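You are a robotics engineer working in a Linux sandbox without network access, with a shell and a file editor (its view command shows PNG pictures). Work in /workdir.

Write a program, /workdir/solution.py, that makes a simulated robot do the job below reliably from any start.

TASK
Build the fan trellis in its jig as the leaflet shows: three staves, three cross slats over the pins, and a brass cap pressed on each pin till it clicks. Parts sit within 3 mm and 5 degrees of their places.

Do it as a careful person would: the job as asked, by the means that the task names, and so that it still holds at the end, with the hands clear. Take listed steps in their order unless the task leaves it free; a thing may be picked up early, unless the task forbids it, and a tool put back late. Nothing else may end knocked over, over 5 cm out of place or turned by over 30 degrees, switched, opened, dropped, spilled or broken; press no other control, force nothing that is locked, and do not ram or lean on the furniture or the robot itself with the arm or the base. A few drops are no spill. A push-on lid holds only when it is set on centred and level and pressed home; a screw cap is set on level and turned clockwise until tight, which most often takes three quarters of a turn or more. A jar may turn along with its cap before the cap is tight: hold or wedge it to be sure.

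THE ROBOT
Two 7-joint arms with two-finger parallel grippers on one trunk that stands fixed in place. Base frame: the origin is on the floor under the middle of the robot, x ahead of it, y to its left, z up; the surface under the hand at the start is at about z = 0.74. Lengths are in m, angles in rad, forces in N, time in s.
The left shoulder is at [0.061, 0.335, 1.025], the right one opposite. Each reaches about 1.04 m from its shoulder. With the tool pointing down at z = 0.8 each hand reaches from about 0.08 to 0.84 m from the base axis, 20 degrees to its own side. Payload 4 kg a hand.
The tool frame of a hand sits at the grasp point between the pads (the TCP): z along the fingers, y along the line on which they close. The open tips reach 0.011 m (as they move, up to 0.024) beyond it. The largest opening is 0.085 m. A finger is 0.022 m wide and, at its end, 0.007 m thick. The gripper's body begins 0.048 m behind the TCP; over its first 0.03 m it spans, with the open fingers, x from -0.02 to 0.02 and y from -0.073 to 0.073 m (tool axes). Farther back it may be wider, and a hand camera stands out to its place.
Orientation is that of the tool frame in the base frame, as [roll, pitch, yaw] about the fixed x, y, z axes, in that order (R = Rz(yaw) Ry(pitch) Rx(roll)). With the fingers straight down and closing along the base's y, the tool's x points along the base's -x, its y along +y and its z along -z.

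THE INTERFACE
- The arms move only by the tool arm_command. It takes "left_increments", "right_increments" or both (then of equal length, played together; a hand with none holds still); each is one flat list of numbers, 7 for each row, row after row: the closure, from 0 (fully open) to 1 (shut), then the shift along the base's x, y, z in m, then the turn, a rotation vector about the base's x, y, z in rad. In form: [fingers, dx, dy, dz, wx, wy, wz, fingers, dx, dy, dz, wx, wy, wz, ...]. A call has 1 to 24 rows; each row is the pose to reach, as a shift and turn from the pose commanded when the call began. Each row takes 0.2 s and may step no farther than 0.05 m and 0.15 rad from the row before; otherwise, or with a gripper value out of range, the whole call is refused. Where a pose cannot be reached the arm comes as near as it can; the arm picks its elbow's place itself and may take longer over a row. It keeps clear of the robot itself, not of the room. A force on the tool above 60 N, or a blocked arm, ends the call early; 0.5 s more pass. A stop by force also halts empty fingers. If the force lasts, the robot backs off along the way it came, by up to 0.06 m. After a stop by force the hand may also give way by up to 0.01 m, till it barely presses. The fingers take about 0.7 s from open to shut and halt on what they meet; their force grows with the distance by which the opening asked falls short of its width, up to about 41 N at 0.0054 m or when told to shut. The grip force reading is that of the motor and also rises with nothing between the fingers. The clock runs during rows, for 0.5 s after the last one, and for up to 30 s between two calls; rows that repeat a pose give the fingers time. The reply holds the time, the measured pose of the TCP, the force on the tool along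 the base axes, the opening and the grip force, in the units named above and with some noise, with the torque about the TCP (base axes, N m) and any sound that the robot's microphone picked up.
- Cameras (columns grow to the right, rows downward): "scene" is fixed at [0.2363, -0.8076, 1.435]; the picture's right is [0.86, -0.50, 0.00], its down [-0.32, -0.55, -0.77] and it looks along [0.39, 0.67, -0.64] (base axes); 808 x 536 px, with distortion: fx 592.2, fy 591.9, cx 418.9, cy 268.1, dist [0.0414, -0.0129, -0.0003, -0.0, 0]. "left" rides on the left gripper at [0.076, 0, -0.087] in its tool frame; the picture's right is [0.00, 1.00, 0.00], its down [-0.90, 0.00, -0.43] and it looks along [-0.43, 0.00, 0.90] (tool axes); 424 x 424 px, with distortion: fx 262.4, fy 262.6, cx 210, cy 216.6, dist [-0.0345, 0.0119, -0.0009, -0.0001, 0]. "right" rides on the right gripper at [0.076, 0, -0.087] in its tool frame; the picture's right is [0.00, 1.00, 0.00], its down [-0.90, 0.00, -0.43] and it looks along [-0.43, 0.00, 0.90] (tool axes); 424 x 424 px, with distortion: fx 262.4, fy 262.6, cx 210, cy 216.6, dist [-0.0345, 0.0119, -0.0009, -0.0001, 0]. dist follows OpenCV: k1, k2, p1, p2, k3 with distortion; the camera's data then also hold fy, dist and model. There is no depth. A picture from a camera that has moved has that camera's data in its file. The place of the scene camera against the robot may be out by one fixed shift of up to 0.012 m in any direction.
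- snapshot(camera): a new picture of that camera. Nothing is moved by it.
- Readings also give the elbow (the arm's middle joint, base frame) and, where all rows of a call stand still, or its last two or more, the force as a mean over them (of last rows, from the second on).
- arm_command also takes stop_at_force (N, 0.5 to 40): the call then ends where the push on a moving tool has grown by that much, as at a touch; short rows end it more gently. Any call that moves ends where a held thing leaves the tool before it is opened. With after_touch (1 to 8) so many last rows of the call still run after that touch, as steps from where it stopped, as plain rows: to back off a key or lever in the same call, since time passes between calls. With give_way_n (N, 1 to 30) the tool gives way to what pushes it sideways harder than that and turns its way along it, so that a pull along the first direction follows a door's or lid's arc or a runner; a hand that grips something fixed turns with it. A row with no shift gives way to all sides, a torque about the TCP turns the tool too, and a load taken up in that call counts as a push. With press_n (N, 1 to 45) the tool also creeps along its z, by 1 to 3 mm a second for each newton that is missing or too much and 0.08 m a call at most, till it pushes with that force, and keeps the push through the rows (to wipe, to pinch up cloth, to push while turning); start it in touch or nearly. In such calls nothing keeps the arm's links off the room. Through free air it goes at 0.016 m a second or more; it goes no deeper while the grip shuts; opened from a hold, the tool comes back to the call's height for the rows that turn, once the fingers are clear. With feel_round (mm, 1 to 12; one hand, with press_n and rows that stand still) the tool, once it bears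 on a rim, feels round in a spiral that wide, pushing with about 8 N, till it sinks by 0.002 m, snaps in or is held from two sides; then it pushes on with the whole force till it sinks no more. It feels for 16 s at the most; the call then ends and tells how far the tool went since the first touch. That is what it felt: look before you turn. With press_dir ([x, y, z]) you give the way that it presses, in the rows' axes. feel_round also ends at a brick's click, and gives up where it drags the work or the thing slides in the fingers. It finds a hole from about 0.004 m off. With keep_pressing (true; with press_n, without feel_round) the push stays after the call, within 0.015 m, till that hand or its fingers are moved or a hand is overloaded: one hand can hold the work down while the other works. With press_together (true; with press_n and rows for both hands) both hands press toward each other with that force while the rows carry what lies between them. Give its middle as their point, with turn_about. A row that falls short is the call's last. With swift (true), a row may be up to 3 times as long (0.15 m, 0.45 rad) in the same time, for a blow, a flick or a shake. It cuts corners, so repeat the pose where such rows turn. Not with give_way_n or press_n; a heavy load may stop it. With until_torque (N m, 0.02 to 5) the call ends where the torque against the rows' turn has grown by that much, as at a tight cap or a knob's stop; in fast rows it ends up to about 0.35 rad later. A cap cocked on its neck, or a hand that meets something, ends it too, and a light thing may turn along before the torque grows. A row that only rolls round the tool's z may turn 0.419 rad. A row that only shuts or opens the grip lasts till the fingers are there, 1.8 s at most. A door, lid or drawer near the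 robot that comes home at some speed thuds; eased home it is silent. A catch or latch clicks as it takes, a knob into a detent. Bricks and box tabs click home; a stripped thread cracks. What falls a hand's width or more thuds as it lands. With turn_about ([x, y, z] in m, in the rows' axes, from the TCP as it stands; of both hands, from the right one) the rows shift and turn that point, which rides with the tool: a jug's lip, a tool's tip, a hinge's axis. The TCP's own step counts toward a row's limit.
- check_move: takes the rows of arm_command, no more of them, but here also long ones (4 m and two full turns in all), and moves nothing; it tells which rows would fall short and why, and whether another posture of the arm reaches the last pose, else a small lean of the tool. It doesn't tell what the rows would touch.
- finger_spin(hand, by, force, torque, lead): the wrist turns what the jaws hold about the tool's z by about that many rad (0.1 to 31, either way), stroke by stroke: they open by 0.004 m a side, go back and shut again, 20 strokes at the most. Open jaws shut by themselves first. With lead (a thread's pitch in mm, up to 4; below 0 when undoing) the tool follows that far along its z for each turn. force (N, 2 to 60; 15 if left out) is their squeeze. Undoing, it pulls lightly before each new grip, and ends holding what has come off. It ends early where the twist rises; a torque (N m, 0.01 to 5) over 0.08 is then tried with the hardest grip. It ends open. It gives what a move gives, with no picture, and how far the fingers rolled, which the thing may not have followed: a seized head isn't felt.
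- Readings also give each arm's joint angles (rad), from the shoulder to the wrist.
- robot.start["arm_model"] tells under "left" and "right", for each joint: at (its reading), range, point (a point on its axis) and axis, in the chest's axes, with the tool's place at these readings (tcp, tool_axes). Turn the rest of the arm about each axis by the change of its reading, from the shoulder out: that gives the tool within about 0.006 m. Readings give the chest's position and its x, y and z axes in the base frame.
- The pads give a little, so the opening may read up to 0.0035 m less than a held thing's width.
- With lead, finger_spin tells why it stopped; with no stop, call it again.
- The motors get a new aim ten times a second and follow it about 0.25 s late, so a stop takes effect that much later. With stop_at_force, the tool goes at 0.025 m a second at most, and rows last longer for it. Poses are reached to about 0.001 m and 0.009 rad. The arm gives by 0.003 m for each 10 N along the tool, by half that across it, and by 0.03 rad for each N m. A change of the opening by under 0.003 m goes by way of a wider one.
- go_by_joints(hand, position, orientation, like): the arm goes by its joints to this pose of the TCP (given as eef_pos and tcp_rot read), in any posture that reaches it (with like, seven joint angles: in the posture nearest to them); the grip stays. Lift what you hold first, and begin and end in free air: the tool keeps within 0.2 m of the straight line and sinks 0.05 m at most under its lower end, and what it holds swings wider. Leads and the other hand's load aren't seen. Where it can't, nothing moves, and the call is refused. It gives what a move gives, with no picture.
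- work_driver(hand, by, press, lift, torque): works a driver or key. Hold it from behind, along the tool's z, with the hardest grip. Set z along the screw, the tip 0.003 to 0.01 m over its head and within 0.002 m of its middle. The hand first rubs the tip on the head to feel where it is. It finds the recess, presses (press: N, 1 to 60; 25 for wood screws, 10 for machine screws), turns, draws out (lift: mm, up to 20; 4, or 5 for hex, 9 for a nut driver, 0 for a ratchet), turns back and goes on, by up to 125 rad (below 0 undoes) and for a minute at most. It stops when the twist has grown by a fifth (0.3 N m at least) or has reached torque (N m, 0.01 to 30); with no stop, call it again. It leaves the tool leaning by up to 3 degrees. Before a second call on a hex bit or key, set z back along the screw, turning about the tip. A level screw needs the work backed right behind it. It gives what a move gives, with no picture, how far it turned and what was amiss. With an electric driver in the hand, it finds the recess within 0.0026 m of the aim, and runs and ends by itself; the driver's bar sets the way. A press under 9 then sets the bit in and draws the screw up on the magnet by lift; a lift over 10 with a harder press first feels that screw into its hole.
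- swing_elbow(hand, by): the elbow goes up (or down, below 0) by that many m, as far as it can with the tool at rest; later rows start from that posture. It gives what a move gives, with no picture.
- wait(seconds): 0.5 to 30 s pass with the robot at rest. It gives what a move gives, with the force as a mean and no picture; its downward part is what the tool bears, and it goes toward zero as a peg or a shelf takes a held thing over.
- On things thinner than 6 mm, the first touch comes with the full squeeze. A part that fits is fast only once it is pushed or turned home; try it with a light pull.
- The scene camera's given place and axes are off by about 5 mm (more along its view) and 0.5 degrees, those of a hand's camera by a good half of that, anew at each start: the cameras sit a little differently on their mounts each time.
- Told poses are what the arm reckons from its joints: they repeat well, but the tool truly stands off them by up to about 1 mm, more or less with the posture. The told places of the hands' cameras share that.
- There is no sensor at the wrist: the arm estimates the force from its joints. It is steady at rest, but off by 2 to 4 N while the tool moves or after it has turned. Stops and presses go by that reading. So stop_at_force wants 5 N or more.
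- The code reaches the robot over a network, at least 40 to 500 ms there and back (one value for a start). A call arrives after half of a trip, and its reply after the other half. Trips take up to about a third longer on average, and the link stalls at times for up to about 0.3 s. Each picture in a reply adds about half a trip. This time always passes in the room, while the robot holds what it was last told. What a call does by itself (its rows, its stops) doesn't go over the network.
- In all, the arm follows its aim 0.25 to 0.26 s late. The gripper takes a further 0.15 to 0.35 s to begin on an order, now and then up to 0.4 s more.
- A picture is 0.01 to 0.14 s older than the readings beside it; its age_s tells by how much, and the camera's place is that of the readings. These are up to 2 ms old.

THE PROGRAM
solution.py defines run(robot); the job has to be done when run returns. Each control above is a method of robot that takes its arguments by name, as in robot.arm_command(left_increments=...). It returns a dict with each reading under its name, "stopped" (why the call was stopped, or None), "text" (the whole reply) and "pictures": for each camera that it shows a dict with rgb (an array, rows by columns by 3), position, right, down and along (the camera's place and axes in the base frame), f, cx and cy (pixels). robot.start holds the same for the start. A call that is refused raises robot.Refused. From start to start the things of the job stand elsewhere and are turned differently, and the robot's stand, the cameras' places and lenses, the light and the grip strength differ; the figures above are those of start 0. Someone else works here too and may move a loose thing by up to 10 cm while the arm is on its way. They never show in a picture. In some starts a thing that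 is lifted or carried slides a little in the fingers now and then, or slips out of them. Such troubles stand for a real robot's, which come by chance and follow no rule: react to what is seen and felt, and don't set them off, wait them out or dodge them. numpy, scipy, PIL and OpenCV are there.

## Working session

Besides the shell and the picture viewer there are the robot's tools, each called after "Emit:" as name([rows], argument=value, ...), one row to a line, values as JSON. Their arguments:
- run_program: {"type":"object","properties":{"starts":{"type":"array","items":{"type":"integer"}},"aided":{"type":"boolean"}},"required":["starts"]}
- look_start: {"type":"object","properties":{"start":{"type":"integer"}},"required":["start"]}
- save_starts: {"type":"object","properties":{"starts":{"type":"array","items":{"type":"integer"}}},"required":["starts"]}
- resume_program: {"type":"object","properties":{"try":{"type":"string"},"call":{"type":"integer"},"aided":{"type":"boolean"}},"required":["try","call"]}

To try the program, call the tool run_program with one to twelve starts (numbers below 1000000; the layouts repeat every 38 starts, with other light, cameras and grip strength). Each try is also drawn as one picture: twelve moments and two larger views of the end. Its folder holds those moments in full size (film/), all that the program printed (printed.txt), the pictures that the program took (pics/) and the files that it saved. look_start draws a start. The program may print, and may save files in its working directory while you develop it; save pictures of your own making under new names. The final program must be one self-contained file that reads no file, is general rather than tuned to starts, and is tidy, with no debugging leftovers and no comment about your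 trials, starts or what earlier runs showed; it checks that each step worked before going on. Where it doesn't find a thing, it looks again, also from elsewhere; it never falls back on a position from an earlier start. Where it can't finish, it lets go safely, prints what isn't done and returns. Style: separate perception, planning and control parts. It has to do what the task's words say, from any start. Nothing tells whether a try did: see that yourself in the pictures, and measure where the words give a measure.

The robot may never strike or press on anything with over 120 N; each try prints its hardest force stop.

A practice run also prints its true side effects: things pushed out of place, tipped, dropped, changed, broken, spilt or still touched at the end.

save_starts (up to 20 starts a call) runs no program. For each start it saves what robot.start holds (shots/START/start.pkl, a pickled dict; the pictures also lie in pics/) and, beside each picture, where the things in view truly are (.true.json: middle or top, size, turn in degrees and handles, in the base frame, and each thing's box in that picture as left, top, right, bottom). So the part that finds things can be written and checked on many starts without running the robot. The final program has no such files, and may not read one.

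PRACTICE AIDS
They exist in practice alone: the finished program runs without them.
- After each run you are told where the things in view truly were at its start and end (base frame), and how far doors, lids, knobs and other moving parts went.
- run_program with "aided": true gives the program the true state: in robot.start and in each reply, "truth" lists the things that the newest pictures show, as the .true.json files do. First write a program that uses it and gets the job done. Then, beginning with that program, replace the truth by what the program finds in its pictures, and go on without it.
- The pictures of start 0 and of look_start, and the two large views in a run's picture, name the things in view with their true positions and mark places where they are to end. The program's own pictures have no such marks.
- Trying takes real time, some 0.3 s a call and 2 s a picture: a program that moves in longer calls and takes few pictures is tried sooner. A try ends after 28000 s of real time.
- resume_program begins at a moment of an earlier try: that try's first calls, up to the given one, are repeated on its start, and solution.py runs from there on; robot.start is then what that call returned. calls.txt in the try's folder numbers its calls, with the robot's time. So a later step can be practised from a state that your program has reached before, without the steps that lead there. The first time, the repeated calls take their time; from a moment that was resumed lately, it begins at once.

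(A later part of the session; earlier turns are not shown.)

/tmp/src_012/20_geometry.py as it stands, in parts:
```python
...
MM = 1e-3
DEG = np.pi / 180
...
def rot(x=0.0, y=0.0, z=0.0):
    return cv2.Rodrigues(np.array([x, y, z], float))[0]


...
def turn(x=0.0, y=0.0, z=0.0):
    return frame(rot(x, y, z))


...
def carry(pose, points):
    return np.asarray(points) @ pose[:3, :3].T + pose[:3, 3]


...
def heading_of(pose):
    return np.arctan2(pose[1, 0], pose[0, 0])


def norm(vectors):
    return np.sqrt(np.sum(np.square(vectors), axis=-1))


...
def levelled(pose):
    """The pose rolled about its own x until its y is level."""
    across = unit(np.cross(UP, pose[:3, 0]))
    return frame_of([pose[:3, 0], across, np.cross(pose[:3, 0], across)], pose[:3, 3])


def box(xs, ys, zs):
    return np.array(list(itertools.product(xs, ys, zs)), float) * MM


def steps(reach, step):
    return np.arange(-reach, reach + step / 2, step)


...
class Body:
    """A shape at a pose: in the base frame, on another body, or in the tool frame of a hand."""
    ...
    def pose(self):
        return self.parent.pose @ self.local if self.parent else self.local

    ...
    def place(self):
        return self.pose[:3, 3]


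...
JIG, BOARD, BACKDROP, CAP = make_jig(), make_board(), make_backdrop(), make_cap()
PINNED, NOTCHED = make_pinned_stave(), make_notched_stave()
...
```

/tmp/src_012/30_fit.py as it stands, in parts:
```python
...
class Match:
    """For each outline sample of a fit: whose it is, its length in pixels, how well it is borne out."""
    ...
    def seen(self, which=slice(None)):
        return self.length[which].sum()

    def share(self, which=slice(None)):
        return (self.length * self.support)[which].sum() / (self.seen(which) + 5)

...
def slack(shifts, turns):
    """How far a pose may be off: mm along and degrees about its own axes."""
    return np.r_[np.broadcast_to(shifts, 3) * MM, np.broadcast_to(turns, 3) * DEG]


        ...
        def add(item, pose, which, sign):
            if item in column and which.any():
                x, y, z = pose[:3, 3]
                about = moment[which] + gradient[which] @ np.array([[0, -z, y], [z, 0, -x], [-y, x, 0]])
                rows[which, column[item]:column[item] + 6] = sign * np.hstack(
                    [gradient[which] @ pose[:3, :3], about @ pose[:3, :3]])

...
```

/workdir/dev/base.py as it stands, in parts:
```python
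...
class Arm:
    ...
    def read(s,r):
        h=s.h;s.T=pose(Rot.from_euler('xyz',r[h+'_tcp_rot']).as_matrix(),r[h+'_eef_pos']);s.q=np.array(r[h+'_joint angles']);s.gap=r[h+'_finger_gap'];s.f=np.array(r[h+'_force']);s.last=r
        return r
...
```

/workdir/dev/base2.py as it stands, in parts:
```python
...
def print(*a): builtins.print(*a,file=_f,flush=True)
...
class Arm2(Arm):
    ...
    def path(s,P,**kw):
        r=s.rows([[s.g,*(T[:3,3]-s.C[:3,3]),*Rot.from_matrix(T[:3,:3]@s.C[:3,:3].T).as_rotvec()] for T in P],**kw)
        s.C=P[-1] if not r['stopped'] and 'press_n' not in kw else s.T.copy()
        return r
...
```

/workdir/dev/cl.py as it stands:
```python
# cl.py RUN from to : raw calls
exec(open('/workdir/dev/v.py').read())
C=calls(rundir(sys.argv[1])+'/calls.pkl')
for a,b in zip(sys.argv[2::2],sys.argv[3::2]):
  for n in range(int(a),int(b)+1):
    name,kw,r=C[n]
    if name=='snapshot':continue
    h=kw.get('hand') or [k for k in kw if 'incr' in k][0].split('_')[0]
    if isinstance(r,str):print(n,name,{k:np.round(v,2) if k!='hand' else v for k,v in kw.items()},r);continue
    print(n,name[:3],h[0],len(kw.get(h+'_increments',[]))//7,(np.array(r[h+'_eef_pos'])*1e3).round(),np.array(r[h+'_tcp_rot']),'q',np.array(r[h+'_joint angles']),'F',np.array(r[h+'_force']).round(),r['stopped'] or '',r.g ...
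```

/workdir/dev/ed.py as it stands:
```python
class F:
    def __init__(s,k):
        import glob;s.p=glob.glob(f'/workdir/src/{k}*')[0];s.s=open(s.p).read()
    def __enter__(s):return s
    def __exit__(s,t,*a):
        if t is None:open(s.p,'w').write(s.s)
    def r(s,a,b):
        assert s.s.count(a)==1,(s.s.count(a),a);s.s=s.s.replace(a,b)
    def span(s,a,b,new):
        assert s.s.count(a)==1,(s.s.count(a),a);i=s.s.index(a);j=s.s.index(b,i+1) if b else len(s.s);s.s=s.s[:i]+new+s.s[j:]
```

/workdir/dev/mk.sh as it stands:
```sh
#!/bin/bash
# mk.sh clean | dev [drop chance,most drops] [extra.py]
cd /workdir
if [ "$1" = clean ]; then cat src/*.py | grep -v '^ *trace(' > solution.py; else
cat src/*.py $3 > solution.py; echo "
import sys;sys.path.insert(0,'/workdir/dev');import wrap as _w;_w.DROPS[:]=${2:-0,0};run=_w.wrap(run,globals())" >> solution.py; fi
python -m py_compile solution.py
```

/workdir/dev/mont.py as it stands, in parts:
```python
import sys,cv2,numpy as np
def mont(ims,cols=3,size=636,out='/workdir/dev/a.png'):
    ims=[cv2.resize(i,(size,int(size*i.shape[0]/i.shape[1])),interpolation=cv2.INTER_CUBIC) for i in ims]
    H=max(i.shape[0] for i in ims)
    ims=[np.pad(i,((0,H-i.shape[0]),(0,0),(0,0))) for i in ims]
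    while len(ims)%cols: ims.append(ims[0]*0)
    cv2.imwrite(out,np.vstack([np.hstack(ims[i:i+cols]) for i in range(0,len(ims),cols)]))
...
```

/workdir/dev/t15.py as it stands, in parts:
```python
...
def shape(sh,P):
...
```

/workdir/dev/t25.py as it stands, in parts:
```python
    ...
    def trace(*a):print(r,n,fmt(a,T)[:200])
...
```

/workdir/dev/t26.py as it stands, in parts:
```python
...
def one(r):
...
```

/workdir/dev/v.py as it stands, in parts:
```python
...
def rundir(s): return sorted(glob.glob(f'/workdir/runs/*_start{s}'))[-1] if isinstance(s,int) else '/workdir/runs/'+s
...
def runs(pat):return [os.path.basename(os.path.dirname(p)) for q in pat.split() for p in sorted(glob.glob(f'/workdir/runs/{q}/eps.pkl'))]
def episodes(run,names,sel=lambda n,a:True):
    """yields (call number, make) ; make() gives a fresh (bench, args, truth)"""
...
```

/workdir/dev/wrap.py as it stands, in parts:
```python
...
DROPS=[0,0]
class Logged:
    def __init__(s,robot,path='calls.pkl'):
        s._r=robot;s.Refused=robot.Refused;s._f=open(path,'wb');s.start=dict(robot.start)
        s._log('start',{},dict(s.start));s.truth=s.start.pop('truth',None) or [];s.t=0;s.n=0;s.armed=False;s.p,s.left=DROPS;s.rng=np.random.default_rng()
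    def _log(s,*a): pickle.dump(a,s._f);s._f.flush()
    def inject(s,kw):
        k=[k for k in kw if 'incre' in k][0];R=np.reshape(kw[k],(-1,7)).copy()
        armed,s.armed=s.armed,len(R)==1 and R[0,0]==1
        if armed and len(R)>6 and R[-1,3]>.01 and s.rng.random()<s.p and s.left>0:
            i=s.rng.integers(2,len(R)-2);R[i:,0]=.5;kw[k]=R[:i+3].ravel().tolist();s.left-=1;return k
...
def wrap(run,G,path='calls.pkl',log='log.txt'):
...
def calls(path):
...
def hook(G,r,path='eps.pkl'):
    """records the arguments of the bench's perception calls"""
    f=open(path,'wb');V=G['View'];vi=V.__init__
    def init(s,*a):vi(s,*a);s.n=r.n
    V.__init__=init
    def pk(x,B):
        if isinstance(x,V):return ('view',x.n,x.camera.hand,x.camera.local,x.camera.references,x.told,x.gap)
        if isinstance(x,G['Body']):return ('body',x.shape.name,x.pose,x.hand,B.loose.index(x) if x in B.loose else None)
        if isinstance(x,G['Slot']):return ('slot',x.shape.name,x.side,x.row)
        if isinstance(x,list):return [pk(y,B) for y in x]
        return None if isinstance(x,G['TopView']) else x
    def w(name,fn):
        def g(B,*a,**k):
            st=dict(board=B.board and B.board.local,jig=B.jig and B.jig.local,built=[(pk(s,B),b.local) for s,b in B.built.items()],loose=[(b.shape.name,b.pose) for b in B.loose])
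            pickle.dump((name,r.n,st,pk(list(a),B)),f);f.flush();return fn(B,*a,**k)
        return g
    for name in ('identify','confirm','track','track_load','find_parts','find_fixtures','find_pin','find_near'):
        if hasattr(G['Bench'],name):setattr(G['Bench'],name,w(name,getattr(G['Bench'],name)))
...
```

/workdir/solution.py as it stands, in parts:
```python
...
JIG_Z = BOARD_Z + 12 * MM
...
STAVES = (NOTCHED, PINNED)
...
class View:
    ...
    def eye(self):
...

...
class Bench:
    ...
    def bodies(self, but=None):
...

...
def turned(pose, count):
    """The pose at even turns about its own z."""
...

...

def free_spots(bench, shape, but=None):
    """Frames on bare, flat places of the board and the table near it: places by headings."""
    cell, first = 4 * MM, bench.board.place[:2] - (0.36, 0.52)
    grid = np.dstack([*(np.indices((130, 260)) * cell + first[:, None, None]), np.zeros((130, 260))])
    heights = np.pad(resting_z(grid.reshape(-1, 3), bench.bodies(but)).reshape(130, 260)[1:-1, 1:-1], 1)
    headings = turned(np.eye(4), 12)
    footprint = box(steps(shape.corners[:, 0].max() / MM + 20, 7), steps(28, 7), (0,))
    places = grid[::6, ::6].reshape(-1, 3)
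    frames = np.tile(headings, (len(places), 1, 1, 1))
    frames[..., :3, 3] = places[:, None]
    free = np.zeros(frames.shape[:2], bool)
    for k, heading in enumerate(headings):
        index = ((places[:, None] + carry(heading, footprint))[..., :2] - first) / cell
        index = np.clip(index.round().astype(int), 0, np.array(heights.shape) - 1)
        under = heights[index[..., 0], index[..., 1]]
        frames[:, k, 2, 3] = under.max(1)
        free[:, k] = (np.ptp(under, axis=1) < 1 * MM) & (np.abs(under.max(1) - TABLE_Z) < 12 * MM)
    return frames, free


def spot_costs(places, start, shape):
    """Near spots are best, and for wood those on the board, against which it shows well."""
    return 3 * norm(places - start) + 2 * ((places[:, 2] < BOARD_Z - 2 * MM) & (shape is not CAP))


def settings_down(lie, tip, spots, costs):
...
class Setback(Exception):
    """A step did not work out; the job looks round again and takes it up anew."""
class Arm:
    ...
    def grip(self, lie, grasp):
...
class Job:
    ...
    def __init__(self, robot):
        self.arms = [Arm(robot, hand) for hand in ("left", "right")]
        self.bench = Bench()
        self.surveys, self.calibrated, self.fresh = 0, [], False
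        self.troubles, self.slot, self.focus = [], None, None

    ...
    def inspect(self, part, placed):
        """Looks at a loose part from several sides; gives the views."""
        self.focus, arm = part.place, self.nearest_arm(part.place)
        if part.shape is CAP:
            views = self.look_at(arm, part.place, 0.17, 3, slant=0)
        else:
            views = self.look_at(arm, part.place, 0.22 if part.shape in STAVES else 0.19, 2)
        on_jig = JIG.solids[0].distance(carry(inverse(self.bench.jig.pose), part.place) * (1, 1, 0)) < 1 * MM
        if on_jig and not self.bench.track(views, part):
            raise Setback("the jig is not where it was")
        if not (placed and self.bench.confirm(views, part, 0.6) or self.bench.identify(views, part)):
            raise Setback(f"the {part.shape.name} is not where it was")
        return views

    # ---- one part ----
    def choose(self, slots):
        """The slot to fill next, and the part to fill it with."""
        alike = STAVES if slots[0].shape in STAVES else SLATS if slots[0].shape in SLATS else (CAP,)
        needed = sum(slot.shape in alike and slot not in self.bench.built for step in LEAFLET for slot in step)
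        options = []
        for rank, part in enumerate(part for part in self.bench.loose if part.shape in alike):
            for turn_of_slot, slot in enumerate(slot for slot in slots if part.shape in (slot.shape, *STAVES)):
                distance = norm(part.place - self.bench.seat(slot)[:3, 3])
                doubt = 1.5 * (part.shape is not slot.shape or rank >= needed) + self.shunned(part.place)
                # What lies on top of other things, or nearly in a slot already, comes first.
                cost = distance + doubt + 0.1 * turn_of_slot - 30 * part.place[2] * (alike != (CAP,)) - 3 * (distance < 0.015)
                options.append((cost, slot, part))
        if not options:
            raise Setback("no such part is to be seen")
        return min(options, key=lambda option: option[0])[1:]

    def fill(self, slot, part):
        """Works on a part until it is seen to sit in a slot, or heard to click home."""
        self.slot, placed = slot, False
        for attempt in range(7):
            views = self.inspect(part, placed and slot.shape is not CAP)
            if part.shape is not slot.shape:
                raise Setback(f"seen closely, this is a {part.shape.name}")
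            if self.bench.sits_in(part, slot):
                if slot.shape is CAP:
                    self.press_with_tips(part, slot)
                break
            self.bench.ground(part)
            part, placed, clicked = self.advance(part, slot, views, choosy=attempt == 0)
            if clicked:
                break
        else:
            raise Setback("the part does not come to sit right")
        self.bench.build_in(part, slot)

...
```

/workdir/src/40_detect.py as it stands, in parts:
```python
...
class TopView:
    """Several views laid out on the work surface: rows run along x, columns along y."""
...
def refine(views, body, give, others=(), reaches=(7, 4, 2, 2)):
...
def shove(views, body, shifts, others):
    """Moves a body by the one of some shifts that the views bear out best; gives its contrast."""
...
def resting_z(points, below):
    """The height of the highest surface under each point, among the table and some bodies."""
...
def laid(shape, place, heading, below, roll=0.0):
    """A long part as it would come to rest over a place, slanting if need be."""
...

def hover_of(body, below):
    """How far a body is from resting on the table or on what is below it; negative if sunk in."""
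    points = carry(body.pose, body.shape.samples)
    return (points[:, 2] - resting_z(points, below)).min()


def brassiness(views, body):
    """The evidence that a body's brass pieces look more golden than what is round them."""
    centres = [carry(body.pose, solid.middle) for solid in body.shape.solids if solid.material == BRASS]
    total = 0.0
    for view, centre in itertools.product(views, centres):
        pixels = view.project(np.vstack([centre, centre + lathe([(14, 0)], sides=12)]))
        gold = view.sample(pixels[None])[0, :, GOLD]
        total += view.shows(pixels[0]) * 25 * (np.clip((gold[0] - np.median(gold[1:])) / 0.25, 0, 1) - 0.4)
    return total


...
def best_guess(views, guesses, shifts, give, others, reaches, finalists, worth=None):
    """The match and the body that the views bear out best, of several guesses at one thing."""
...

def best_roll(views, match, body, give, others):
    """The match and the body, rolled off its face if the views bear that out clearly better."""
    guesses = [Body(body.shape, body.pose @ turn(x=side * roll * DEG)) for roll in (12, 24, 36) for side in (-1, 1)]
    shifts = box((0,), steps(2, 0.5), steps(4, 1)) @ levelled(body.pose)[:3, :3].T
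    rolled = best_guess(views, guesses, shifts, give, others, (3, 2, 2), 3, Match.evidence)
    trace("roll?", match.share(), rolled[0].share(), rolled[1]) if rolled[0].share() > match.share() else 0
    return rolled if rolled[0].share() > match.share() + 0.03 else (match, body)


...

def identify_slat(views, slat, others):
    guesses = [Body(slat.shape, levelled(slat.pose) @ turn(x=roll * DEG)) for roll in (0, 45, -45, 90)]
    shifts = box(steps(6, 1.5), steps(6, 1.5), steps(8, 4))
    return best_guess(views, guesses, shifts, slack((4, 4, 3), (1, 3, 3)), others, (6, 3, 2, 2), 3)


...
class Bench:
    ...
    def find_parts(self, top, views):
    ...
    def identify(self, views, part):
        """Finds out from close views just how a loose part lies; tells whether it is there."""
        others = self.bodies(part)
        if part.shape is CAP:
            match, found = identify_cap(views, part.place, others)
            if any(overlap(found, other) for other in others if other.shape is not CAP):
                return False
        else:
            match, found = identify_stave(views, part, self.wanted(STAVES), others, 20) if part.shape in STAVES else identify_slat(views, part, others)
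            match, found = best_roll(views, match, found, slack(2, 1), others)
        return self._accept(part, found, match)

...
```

```bash
cd /workdir; cat dev/lg; dev/lg 011_start6 40 52; python dev/cl.py 011_start6 46 50; dev/lg 011_start10 155 166;  grep -h "came down" runs/01[01]*/log.txt
```

```text
#!/bin/bash
# lg RUN from to [width]
awk -F'[][ ]' -v a=$2 -v b=$3 '$2>=a && $2<=b' /workdir/runs/$1/log.txt | grep -v 'JOINTS' | cut -c1-${4:-150}
[41 80s] track 0.95 0.95 0.95 <jig e[-1.0 0.6 -0.1] t0/0>
[41 80s] track 0.97 0.97 0.97 <jig e[-0.6 0.5 -0.6] t0/0>
[41 80s] track 0.95 0.95 0.95 <jig e[0.4 0.4 -0.5] t1/0>
[41 80s] calibrated left -0.47 [-1.9 2.4 -1.1 0.3 0.1 -0.0]
[41 80s] in slot? 0.22 notched stave
[41 80s] slat? 0.95 676 0.89 0.82 44.8 30.9 <short e[0.7 0.3 0.9] t0/0>
[41 80s] slat? 0.73 839 0.0367 0.24 4.68 2.38 <short NONE [705.6 335.7 757.8]>
[41 80s] slat? 0.76 842 0.67 0.0149 2.35 4.60 <short NONE [716.2 335.7 757.7]>
[41 80s] slat? 0.30 128 0.31 0.22 0 0.58 <short NONE [509.5 -299.5 740.7]>
[41 80s] slat? 0.15 124 0.0752 0.22 0 0 <short NONE [511.7 -297.7 731.0]>
[41 80s] slat? 0.95 839 0.89 0.85 46.9 32.1 <medium e[0.8 0.2 1.0] t0/0>
[41 80s] slat? 0.76 1.04e+03 0.00319 0 1.05 -3.78 <medium NONE [677.8 335.6 757.5]>
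[41 80s] slat? 0.30 79.7 0.30 0.27 0 0 <medium NONE [481.7 -628.6 742.4]>
[41 80s] slat? 0.20 731 0.47 0.12 -7.43 -34.5 <medium NONE [745.3 -264.4 767.6]>
[41 80s] slat? 0.30 461 0.25 0.35 -9.92 -12.7 <medium NONE [686.8 343.1 743.7]>
[41 80s] slat? 0.95 1e+03 0.88 0.83 45.6 32.8 <long e[0.8 0.4 1.0] t0/0>
[41 80s] slat? 0.84 1.09e+03 0.55 0.0744 2.36 15.8 <long NONE [756.0 215.8 757.7]>
[41 80s] slat? 0.77 1.22e+03 0 0.54 -43.4 -4.91 <long NONE [665.3 335.6 757.5]>
[41 80s] slat? 0.27 121 0 0 0 13.7 <long NONE [697.0 512.4 748.5]>
[41 80s] slat? 0.0747 99.7 0 0.12 0 0 <long NONE [560.0 512.3 733.2]>
[41 80s] stave? 0.94 0.94 403 <pinned e[-0.4 0.6 1.6] t1/0>
[41 80s] stave? 0.93 0.95 402 <pinned e[-0.4 0.8 1.5] t0/0>
[41 80s] stave? 0.92 0.95 247 <notched e[-0.6 0.7 1.7] t0/0>
[41 80s] stave? 0.30 0.22 -326 <pinned NONE [561.1 216.5 764.1]>
[41 80s] stave? 0.30 0.63 -20.4 <notched NONE [805.6 215.8 753.7]>
[41 80s] stave? 0.28 0.49 -21.2 <notched NONE [604.0 275.6 757.4]>
[41 80s] stave? 0.28 0.59 -41.8 <notched NONE [804.5 335.5 753.7]>
[41 80s] stave? 0.27 0.55 5.17 <notched NONE [598.6 335.5 753.8]>
[41 80s] survey <board e[0.6 0.6 0.9] t0/0> <jig e[-0.1 0.1 0.0] t0/0> <short e[0.7 0.3 0.9] t0/0> <medium e[0.8 0.2 1.0] t0/0> <long e[0.8 0.4 1.0] t
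[45 102s] accept notched stave 0.93 0.94 778 <notched e[0.0 0.7 1.3] t0/0>
[45 102s] plan 0.71 left 0.20 9.00 0.028 [-3.2 0.0 20.1]
[47 108s] accept notched stave 0.87 0.70 581 <notched e[-0.2 0.6 1.2] t0/0>
[49 112s] down [1.8 0.5 5.1]
[49 112s] SAY notched stave: the fingers came down on something
46 arm l 18 [708. 275. 811.] [ 3.14 -0.16  0.  ] q [ 0.19  0.92  0.22  1.21 -0.21  0.88  0.05] F [-2. -1. -1.]   
48 arm l 1 [708. 275. 811.] [ 3.14 -0.15  0.  ] q [ 0.19  0.92  0.22  1.21 -0.21  0.88  0.05] F [-2. -1. -1.]   
49 arm l 8 [708. 276. 780.] [ 3.14 -0.16  0.  ] q [ 0.19  0.96  0.21  1.24 -0.22  0.8   0.06] F [0. 1. 6.]   
50 arm l 10 [706. 275. 860.] [-3.14 -0.16  0.  ] q [ 0.2   0.85  0.23  1.18 -0.19  0.97  0.03] F [-2. -3. -2.]   
[158 378s] accept notched stave 0.56 0.61 1.01e+03 <notched e[1.3 -3.9 -3.9] t90/90>
[158 378s] plan 5.97 left 3.09 9.00 0.031 [-3.5 2.5 22.1]
[162 391s] accept notched stave 0.47 0.47 760 <notched e[-0.4 -2.9 -6.8] t90/90>
[164 395s] down [0.9 -0.0 2.9]
[164 395s] SAY notched stave: the fingers came down on something
[164 395s] SAY notched stave: the fingers came down on something
[49 112s] SAY notched stave: the fingers came down on something
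```

```bash
cd /workdir; cat dev/show.py; python dev/show.py 011_start6 47; python - <<'EOF'
exec(open('/workdir/dev/v.py').read())
C=calls(rundir('011_start6')+'/calls.pkl')
for n in (45,47,49,81,83):
    r=C[n][2];print(n,C[n][0],[(t['name'][:6],t['centre'],t['yaw']) for t in r.get('truth') or [] if 'stave' in t['name'] or 'jig' in t['name']])
print(np.reshape(C[49][1]['left_increments'],(-1,7))*1e3);print(C[49][2]['text'][:900])
EOF
dev/lg 011_start6 81 88
```

```text
# show.py RUN n n n ... : raw pictures of those calls
exec(open('/workdir/dev/v.py').read())
s=sys.argv[1];V,T=allviews(int(s) if s.isdigit() else s);ns=[int(a) for a in sys.argv[2:]]
ims=[]
for n in ns:
    v=min(V,key=lambda v:abs(v.n-n));im=draw(v,[],k=2,mask=False);cv2.putText(im,f'{v.n} {v.camera.hand}',(5,30),0,1,(0,0,255),2);ims.append(im)
mont(ims,min(3,len(ims)) if len(ims)!=4 else 2,640 if len(ims)<5 else 520)
45 snapshot [('white ', [0.601, -0.009, 0.759], 116.0), ('pinned', [0.71, 0.215, 0.764], 0.0), ('pinned', [0.71, 0.335, 0.764], 0.0), ('notche', [0.71, 0.275, 0.757], 0.0)]
47 snapshot [('white ', [0.601, -0.009, 0.759], 116.0), ('pinned', [0.71, 0.215, 0.764], 0.0), ('pinned', [0.71, 0.335, 0.764], 0.0), ('notche', [0.71, 0.275, 0.757], 0.0)]
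49 arm_command [('white ', [0.601, -0.009, 0.759], 116.0), ('pinned', [0.71, 0.215, 0.764], 0.0), ('pinned', [0.71, 0.335, 0.764], 0.0), ('notche', [0.692, 0.258, 0.76], -2.0)]
81 snapshot [('white ', [0.601, -0.009, 0.759], 116.0), ('pinned', [0.71, 0.215, 0.764], 0.0), ('pinned', [0.71, 0.335, 0.764], 0.0), ('notche', [0.689, 0.248, 0.757], -2.0)]
83 snapshot [('white ', [0.601, -0.009, 0.759], 116.0), ('pinned', [0.71, 0.215, 0.764], 0.0), ('pinned', [0.71, 0.335, 0.764], 0.0), ('notche', [0.689, 0.248, 0.757], -2.0)]
[[670.59  -0.65  -0.06  -8.36   1.62  -1.01  -0.8 ]
 [670.59  -1.31  -0.12 -16.72   3.24  -2.02  -1.61]
 [670.59  -1.31  -0.12 -20.72   3.24  -2.02  -1.61]
 [670.59  -1.31  -0.12 -24.72   3.24  -2.02  -1.61]
 [670.59  -1.31  -0.12 -28.72   3.24  -2.02  -1.61]
 [670.59  -1.31  -0.12 -32.72   3.24  -2.02  -1.61]
 [670.59  -1.31  -0.12 -36.72   3.24  -2.02  -1.61]
 [670.59  -1.31  -0.12 -36.72   3.24  -2.02  -1.61]]
time: 112.5
left_eef_pos: [0.7084, 0.2762, 0.78]
left_tcp_rot: [3.14, -0.162, 0.002]
left_force: [0.1, 0.6, 5.8]
left_torque: [0.1, 0.11, 0.03]
left_finger_gap: 0.0319
left_finger_force: 0.2
left_joint angles: [0.188, 0.96, 0.206, 1.236, -0.22, 0.803, 0.058]
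left_elbow: [0.4002, 0.2711, 1.2651]
right_eef_pos: [0.3991, -0.5696, 0.919]
right_tcp_rot: [3.141, 0.0, 0.0]
right_force: [-0.7, -3.8, 2.6]
right_torque: [0.41, -0.34, -0.04]
right_finger_gap: 0.0851
right_finger_force: 0.0
right_joint angles: [-0.894, 0.426, -0.379, 1.796, 0.188, 0.955, 0.435]
right_elbow: [0.163, -0.4668, 1.4089]
left joints allow a turn about the tool's z of: [3.665, -3.665]
chest position: [-0.0, 0.0001, 1.025]
chest axes: [[1.0, 0.0, 0.0001], [0.0, 1.0, 0.0], [-0.0001, 0.0, 1.0]]
[81 182s] roll? 0.82 0.86 <notched e[-0.4 0.3 0.6] t8/0>
[81 182s] accept notched stave 0.86 0.88 779 <notched e[-0.4 0.3 0.6] t8/0>
[81 182s] plan 5.42 left 2.23 0 0.021 [-22.0 0.0 19.6]
[83 188s] accept notched stave 0.84 0.78 574 <notched e[-0.5 0.4 0.9] t7/0>
[85 191s] down [0.2 -0.4 -0.2]
[86 193s] grip 14.1 [0.2 -0.3 0.0]
```

View /workdir/dev/a.png

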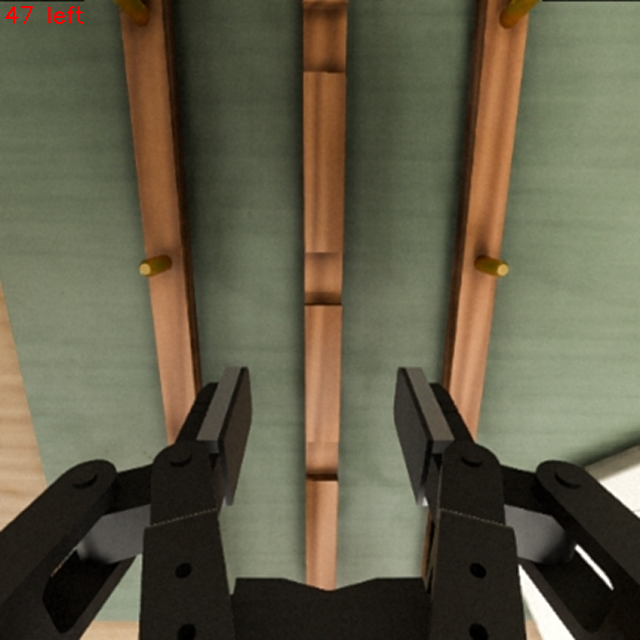

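```bash
cd /workdir; python - <<'EOF'
import sys;sys.path.insert(0,'dev')
from ed import F
with F('40') as f:
    f.span('def best_roll(','def identify_slat(','''def sideways(body, across, heights):
    """Shifts square to a long part, from mm across it and mm upward."""
    return box((0,), across, heights) @ rot(z=heading_of(body.pose)).T


def propped(body, below):
    """Whether a part lies on or against something, so that it need not lie on one of its faces."""
    points = carry(body.pose, body.shape.samples[::3])[:, None] + sideways(body, (-5, 0, 5), (0,))
    return np.ptp(resting_z(np.vstack(points), below)) > 1 * MM


def best_roll(views, match, body, others):
    """The match and the body, rolled off its face if the views bear that out clearly better."""
    guesses = [Body(body.shape, body.pose @ turn(x=side * roll * DEG)) for roll in (12, 24, 36) for side in (-1, 1)]
    shifts = sideways(body, steps(2, 0.5), steps(4, 1))
    rolled = best_guess(views, guesses, shifts, slack(2, 1), others, (3, 2, 2), 3, Match.evidence)
    trace("roll?", match.share(), rolled[0].share(), rolled[1]) if rolled[0].share() > match.share() else 0
    return rolled if rolled[0].share() > match.share() + 0.03 else (match, body)


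def lies_along(views, bar, shape, rolls, others):
    """Guesses at a long part where a bar is seen: at rest on what is known, or as high as the bar."""
    heading, floor = heading_of(bar.pose), [body for body in others if body.shape is BOARD]
    for roll in np.radians(rolls):
        resting = laid(shape, bar.place, heading, others, roll)
        shove(views, resting, sideways(bar, steps(9, 0.75), (0,)), others)
        free = Body(shape, bar.pose @ turn(x=roll))
        lowest = max(-4, (laid(shape, bar.place, heading, floor, roll).place[2] - bar.place[2]) / MM)
        shove(views, free, sideways(bar, steps(5, 1), lowest + np.arange(9)), others)
        yield from (resting, free)


def identify_stave(views, stave, kinds, others, reach):
    """The match and the stave that best explain a bar seen within `reach` mm along this one."""
    bar = Body(stave.shape, levelled(stave.pose))
    shove(views, bar, sideways(bar, steps(10, 1), steps(6, 2) + 3), others)
    match = refine(views, bar, slack((1, 4, 3), (0.04, 2, 2)), others, (10, 7, 4, 2))
    if match.share() < 0.25:
        return match, bar
    rolls = np.arange(180, -180, -45 if propped(bar, others) else -90)
    guesses = [guess for shape in kinds for pose in (bar.pose, bar.pose @ turn(z=np.pi))
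               for guess in lies_along(views, Body(shape, pose), shape, rolls[(np.abs(rolls) <= 90) | (shape is NOTCHED)], others)]
    shifts = np.outer(steps(reach, 1) * MM, bar.pose[:3, 0])
    return best_guess(views, guesses, shifts, slack((4, 2, 1), (0.4, 1, 1)), others, (4, 3, 2, 2), 10)


''')
    f.r('''            match, found = best_roll(views, match, found, slack(2, 1), others)
''','''            if propped(found, others):
                match, found = best_roll(views, match, found, others)
''')
    f.span('def hover_of(','def brassiness(','')
EOF
python dev/t26.py "01[01]*" ve v;python dev/t26.py "0*" slat v;python dev/t26.py "0*" cap v
```

```text
upright 96 / 96
fallen 72 / 72
time 0.7940898055122012
upright 84 / 84
fallen 1 / 1
time 0.21104720620548023
010_2:360 True cap/bra e[1.3 -0.9 -0.5] t90/0 sh0.66 from 1
upright 98 / 99
fallen 26 / 26
time 0.688102424621582
```

```bash
cd /workdir; cat > dev/t27.py <<'EOF'
# t27 RUNS [most per state]: scores surveys against the truth, in parallel
exec(open('/workdir/dev/v.py').read())
from multiprocessing import Pool
def one(r):
    out=[];seen=Counter()
    for n,make in episodes(r,'find_parts'):
        B,(_,views),T=make()
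        T=[t for t in T if any(k in t['name'] for k in('stave','slat','cap'))]
        key=tuple(sorted((t['name'],*np.round(np.array(t['centre'])/.004).astype(int)) for t in T));seen[key]+=1
        if seen[key]>int((sys.argv+['2'])[2]):continue
        t0=time.time();nb=len(B.built);B.find_parts(TopView(views),views);bad=[]
        if len(B.built)<nb:bad.append('STRUCK')
        parts=list(B.built.values())+B.loose;used=set()
        for t in T:
            k='stave' if 'stave' in t['name'] else 'cap' if 'cap' in t['name'] else t['name'].split()[0]
            c=[p for p in parts if k in p.shape.name];mid=lambda p:carry(p.pose,[0,0,{PINNED:.009,NOTCHED:.0025}.get(p.shape,0)])
            p=min(c,key=lambda p:norm(mid(p)-t['centre']),default=None);e=norm(mid(p)-t['centre'])/MM if p else 999
            if e<25:used.add(p)
            if e>7 or k=='stave' and p.shape.name!=t['name']:bad.append(f"{t['name'][:3]}{'' if e>25 or k!='stave' or p.shape.name==t['name'] else '(kind)'} e{e:.0f} t{t['tilt']}"+(f" {t['centre']}" if e>25 else ''))
        caps=[p for p in B.loose if p.shape is CAP];real=[i for i,p in enumerate(caps) if p in used]
        if real and max(real)>=len(real):bad.append('phantom cap ranked high')
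        out.append((time.time()-t0,f"{r[:3]}_{r[9:]}:{n} "+'; '.join(bad) if bad else ''))
    return out
if __name__=='__main__':
    R=sum(Pool(2).map(one,runs(sys.argv[1]),1),[])
    for _,s in R:
        if s:print(s)
    print(len(R),'surveys',sum(not s for _,s in R),'clean; time',np.mean([r[0] for r in R]))
EOF
time python dev/t27.py "01[01]*" 2
```

```text
Still running in the background as job /tmp/bash_jobs.1000/f24b440f54fb (pid 4950).
```

```bash
cat /tmp/bash_jobs.1000/f24b440f54fb/std*|cut -c1-170
```

```text
real	15m1.956s
user	28m9.369s
sys	0m3.852s
010_0:42 bra e8 t0
010_0:106 bra e8 t0
010_0:224 bra e8 t0
010_0:341 bra e7 t0
010_0:471 bra e8 t0
010_0:551 bra e8 t0; phantom cap ranked high
010_0:725 bra e8 t0; phantom cap ranked high
010_3:42 bra e9 t90
010_3:146 bra e8 t90
010_3:317 bra e7 t90
010_3:395 bra e7 t90
010_3:470 bra e8 t90
010_3:631 bra e8 t90
010_3:679 bra e7 t90
010_3:758 bra e8 t90; phantom cap ranked high
010_3:896 bra e8 t90; phantom cap ranked high
010_3:941 bra e8 t90; phantom cap ranked high
010_3:969 bra e8 t90; phantom cap ranked high
010_3:1068 bra e9 t90
011_10:267 pin(kind) e11 t90; bra e176 t0 [0.505, -0.095, 0.747]
011_24:293 not e10 t90
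011_24:524 not(kind) e14 t90
011_26:886 pin(kind) e10 t90
011_9:810 bra e13 t90
115 surveys 91 clean; time 14.762910026052724
```

```bash
cd /workdir; python - <<'EOF'
import sys;sys.path.insert(0,'dev')
from ed import F
with F('70') as f:
    f.r("self.troubles, self.slot, self.focus = [], None, None","self.inspected, self.troubles, self.slot, self.focus = set(), [], None, None")
    f.r("""            for turn_of_slot, slot in enumerate(slot for slot in slots if part.shape in (slot.shape, *STAVES)):
""","""            unsure = part.shape in STAVES and part not in self.inspected
            for turn_of_slot, slot in enumerate(slot for slot in slots if part.shape is slot.shape or unsure):
""")
    f.r("""                raise Setback(f"seen closely, this is a {part.shape.name}")
""","""                return
""")
    f.r("""            raise Setback(f"the {part.shape.name} is not where it was")
        return views""","""            raise Setback(f"the {part.shape.name} is not where it was")
        self.inspected.add(part)
        return views""")
    f.r('''"""Works on a part until it is seen to sit in a slot, or heard to click home."""''','''"""Works on a part until it sits in a slot or clicks home, unless it proves of another kind."""''')
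with F('50') as f:
    f.span('def free_spots(','def spot_costs(','''def free_spots(bench, shape, but=None):
    """Frames on the board and the table near it, places by headings, and which are flat and free."""
    cell, size, first = 4 * MM, (130, 260), bench.board.place[:2] - (0.36, 0.52)
    grid = np.dstack([*(np.indices(size) * cell + first[:, None, None]), np.zeros(size)])
    heights = resting_z(grid.reshape(-1, 3), bench.bodies(but)).reshape(size)
    heights = np.pad(heights[1:-1, 1:-1], 1, constant_values=np.inf)
    places, headings = grid[::6, ::6].reshape(-1, 3), turned(np.eye(4), 12)

    def under(heading, length, width):
        footprint = carry(heading, box(steps(length, 7), steps(width, 7), (0,)))
        cells = ((places[:, None] + footprint)[..., :2] - first) / cell
        cells = np.clip(cells.round().astype(int), 0, np.subtract(size, 1))
        return heights[cells[..., 0], cells[..., 1]]

    frames = np.tile(headings, (len(places), 1, 1, 1))
    frames[..., :3, 3] = places[:, None]
    free = np.zeros(frames.shape[:2], bool)
    half = shape.corners[:, 0].max() / MM
    for k, heading in enumerate(headings):
        frames[:, k, 2, 3] = level = under(heading, min(half + 20, 120), 28).min(1)
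        free[:, k] = (under(heading, half + 20, 28).max(1) < level + 1 * MM) & (level < JIG_Z - 9 * MM)
    return np.nan_to_num(frames, posinf=0), free


''')
s=open('dev/wrap.py').read()
s=s.replace("s.p,s.left=DROPS;","s.p,s.left=DROPS[:2];s.only=(DROPS+[''])[2];s.shape='';").replace("and s.left>0:","and s.left>0 and s.only in s.shape:")
s=s.replace("    V.__init__=init\n","    V.__init__=init\n    A=G['Arm'];ag=A.grip\n    def grip(s,lie,g):r.shape=lie.shape.name;return ag(s,lie,g)\n    A.grip=grip\n")
open('dev/wrap.py','w').write(s)
EOF
python - <<'EOF'
exec(open('/workdir/dev/v.py').read())
for r in runs('011*'):
    n,make=list(episodes(r,'identify'))[0];B,(v,p),T=make()
    for sh,but in ((PINNED,p),(CAP,None)):
        S,fr=free_spots(B,sh,but);z=S[fr][:,2,3];print(r,sh.name,(z>.745).sum(),(z<.745).sum(),end=' | ')
    print()
EOF
dev/mk.sh dev "0.5,5,'cap'"; tail -2 solution.py
```

```text
011_start1 pinned stave 8 232 | 011_start1 cap 330 2751 | 
011_start10 pinned stave 6 248 | 011_start10 cap 287 2752 | 
011_start12 pinned stave 5 71 | 011_start12 cap 936 1947 | 
011_start14 pinned stave 4 220 | 011_start14 cap 378 2563 | 
011_start21 pinned stave 6 63 | 011_start21 cap 913 2092 | 
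011_start24 pinned stave 7 163 | 011_start24 cap 643 2303 | 
011_start26 pinned stave 28 45 | 011_start26 cap 1328 1716 | 
011_start6 pinned stave 13 77 | 011_start6 cap 716 2270 | 
011_start8 pinned stave 50 34 | 011_start8 cap 1063 1798 | 
011_start9 pinned stave 14 273 | 011_start9 cap 369 2728 | 

import sys;sys.path.insert(0,'/workdir/dev');import wrap as _w;_w.DROPS[:]=0.5,5,'cap';run=_w.wrap(run,globals())
```

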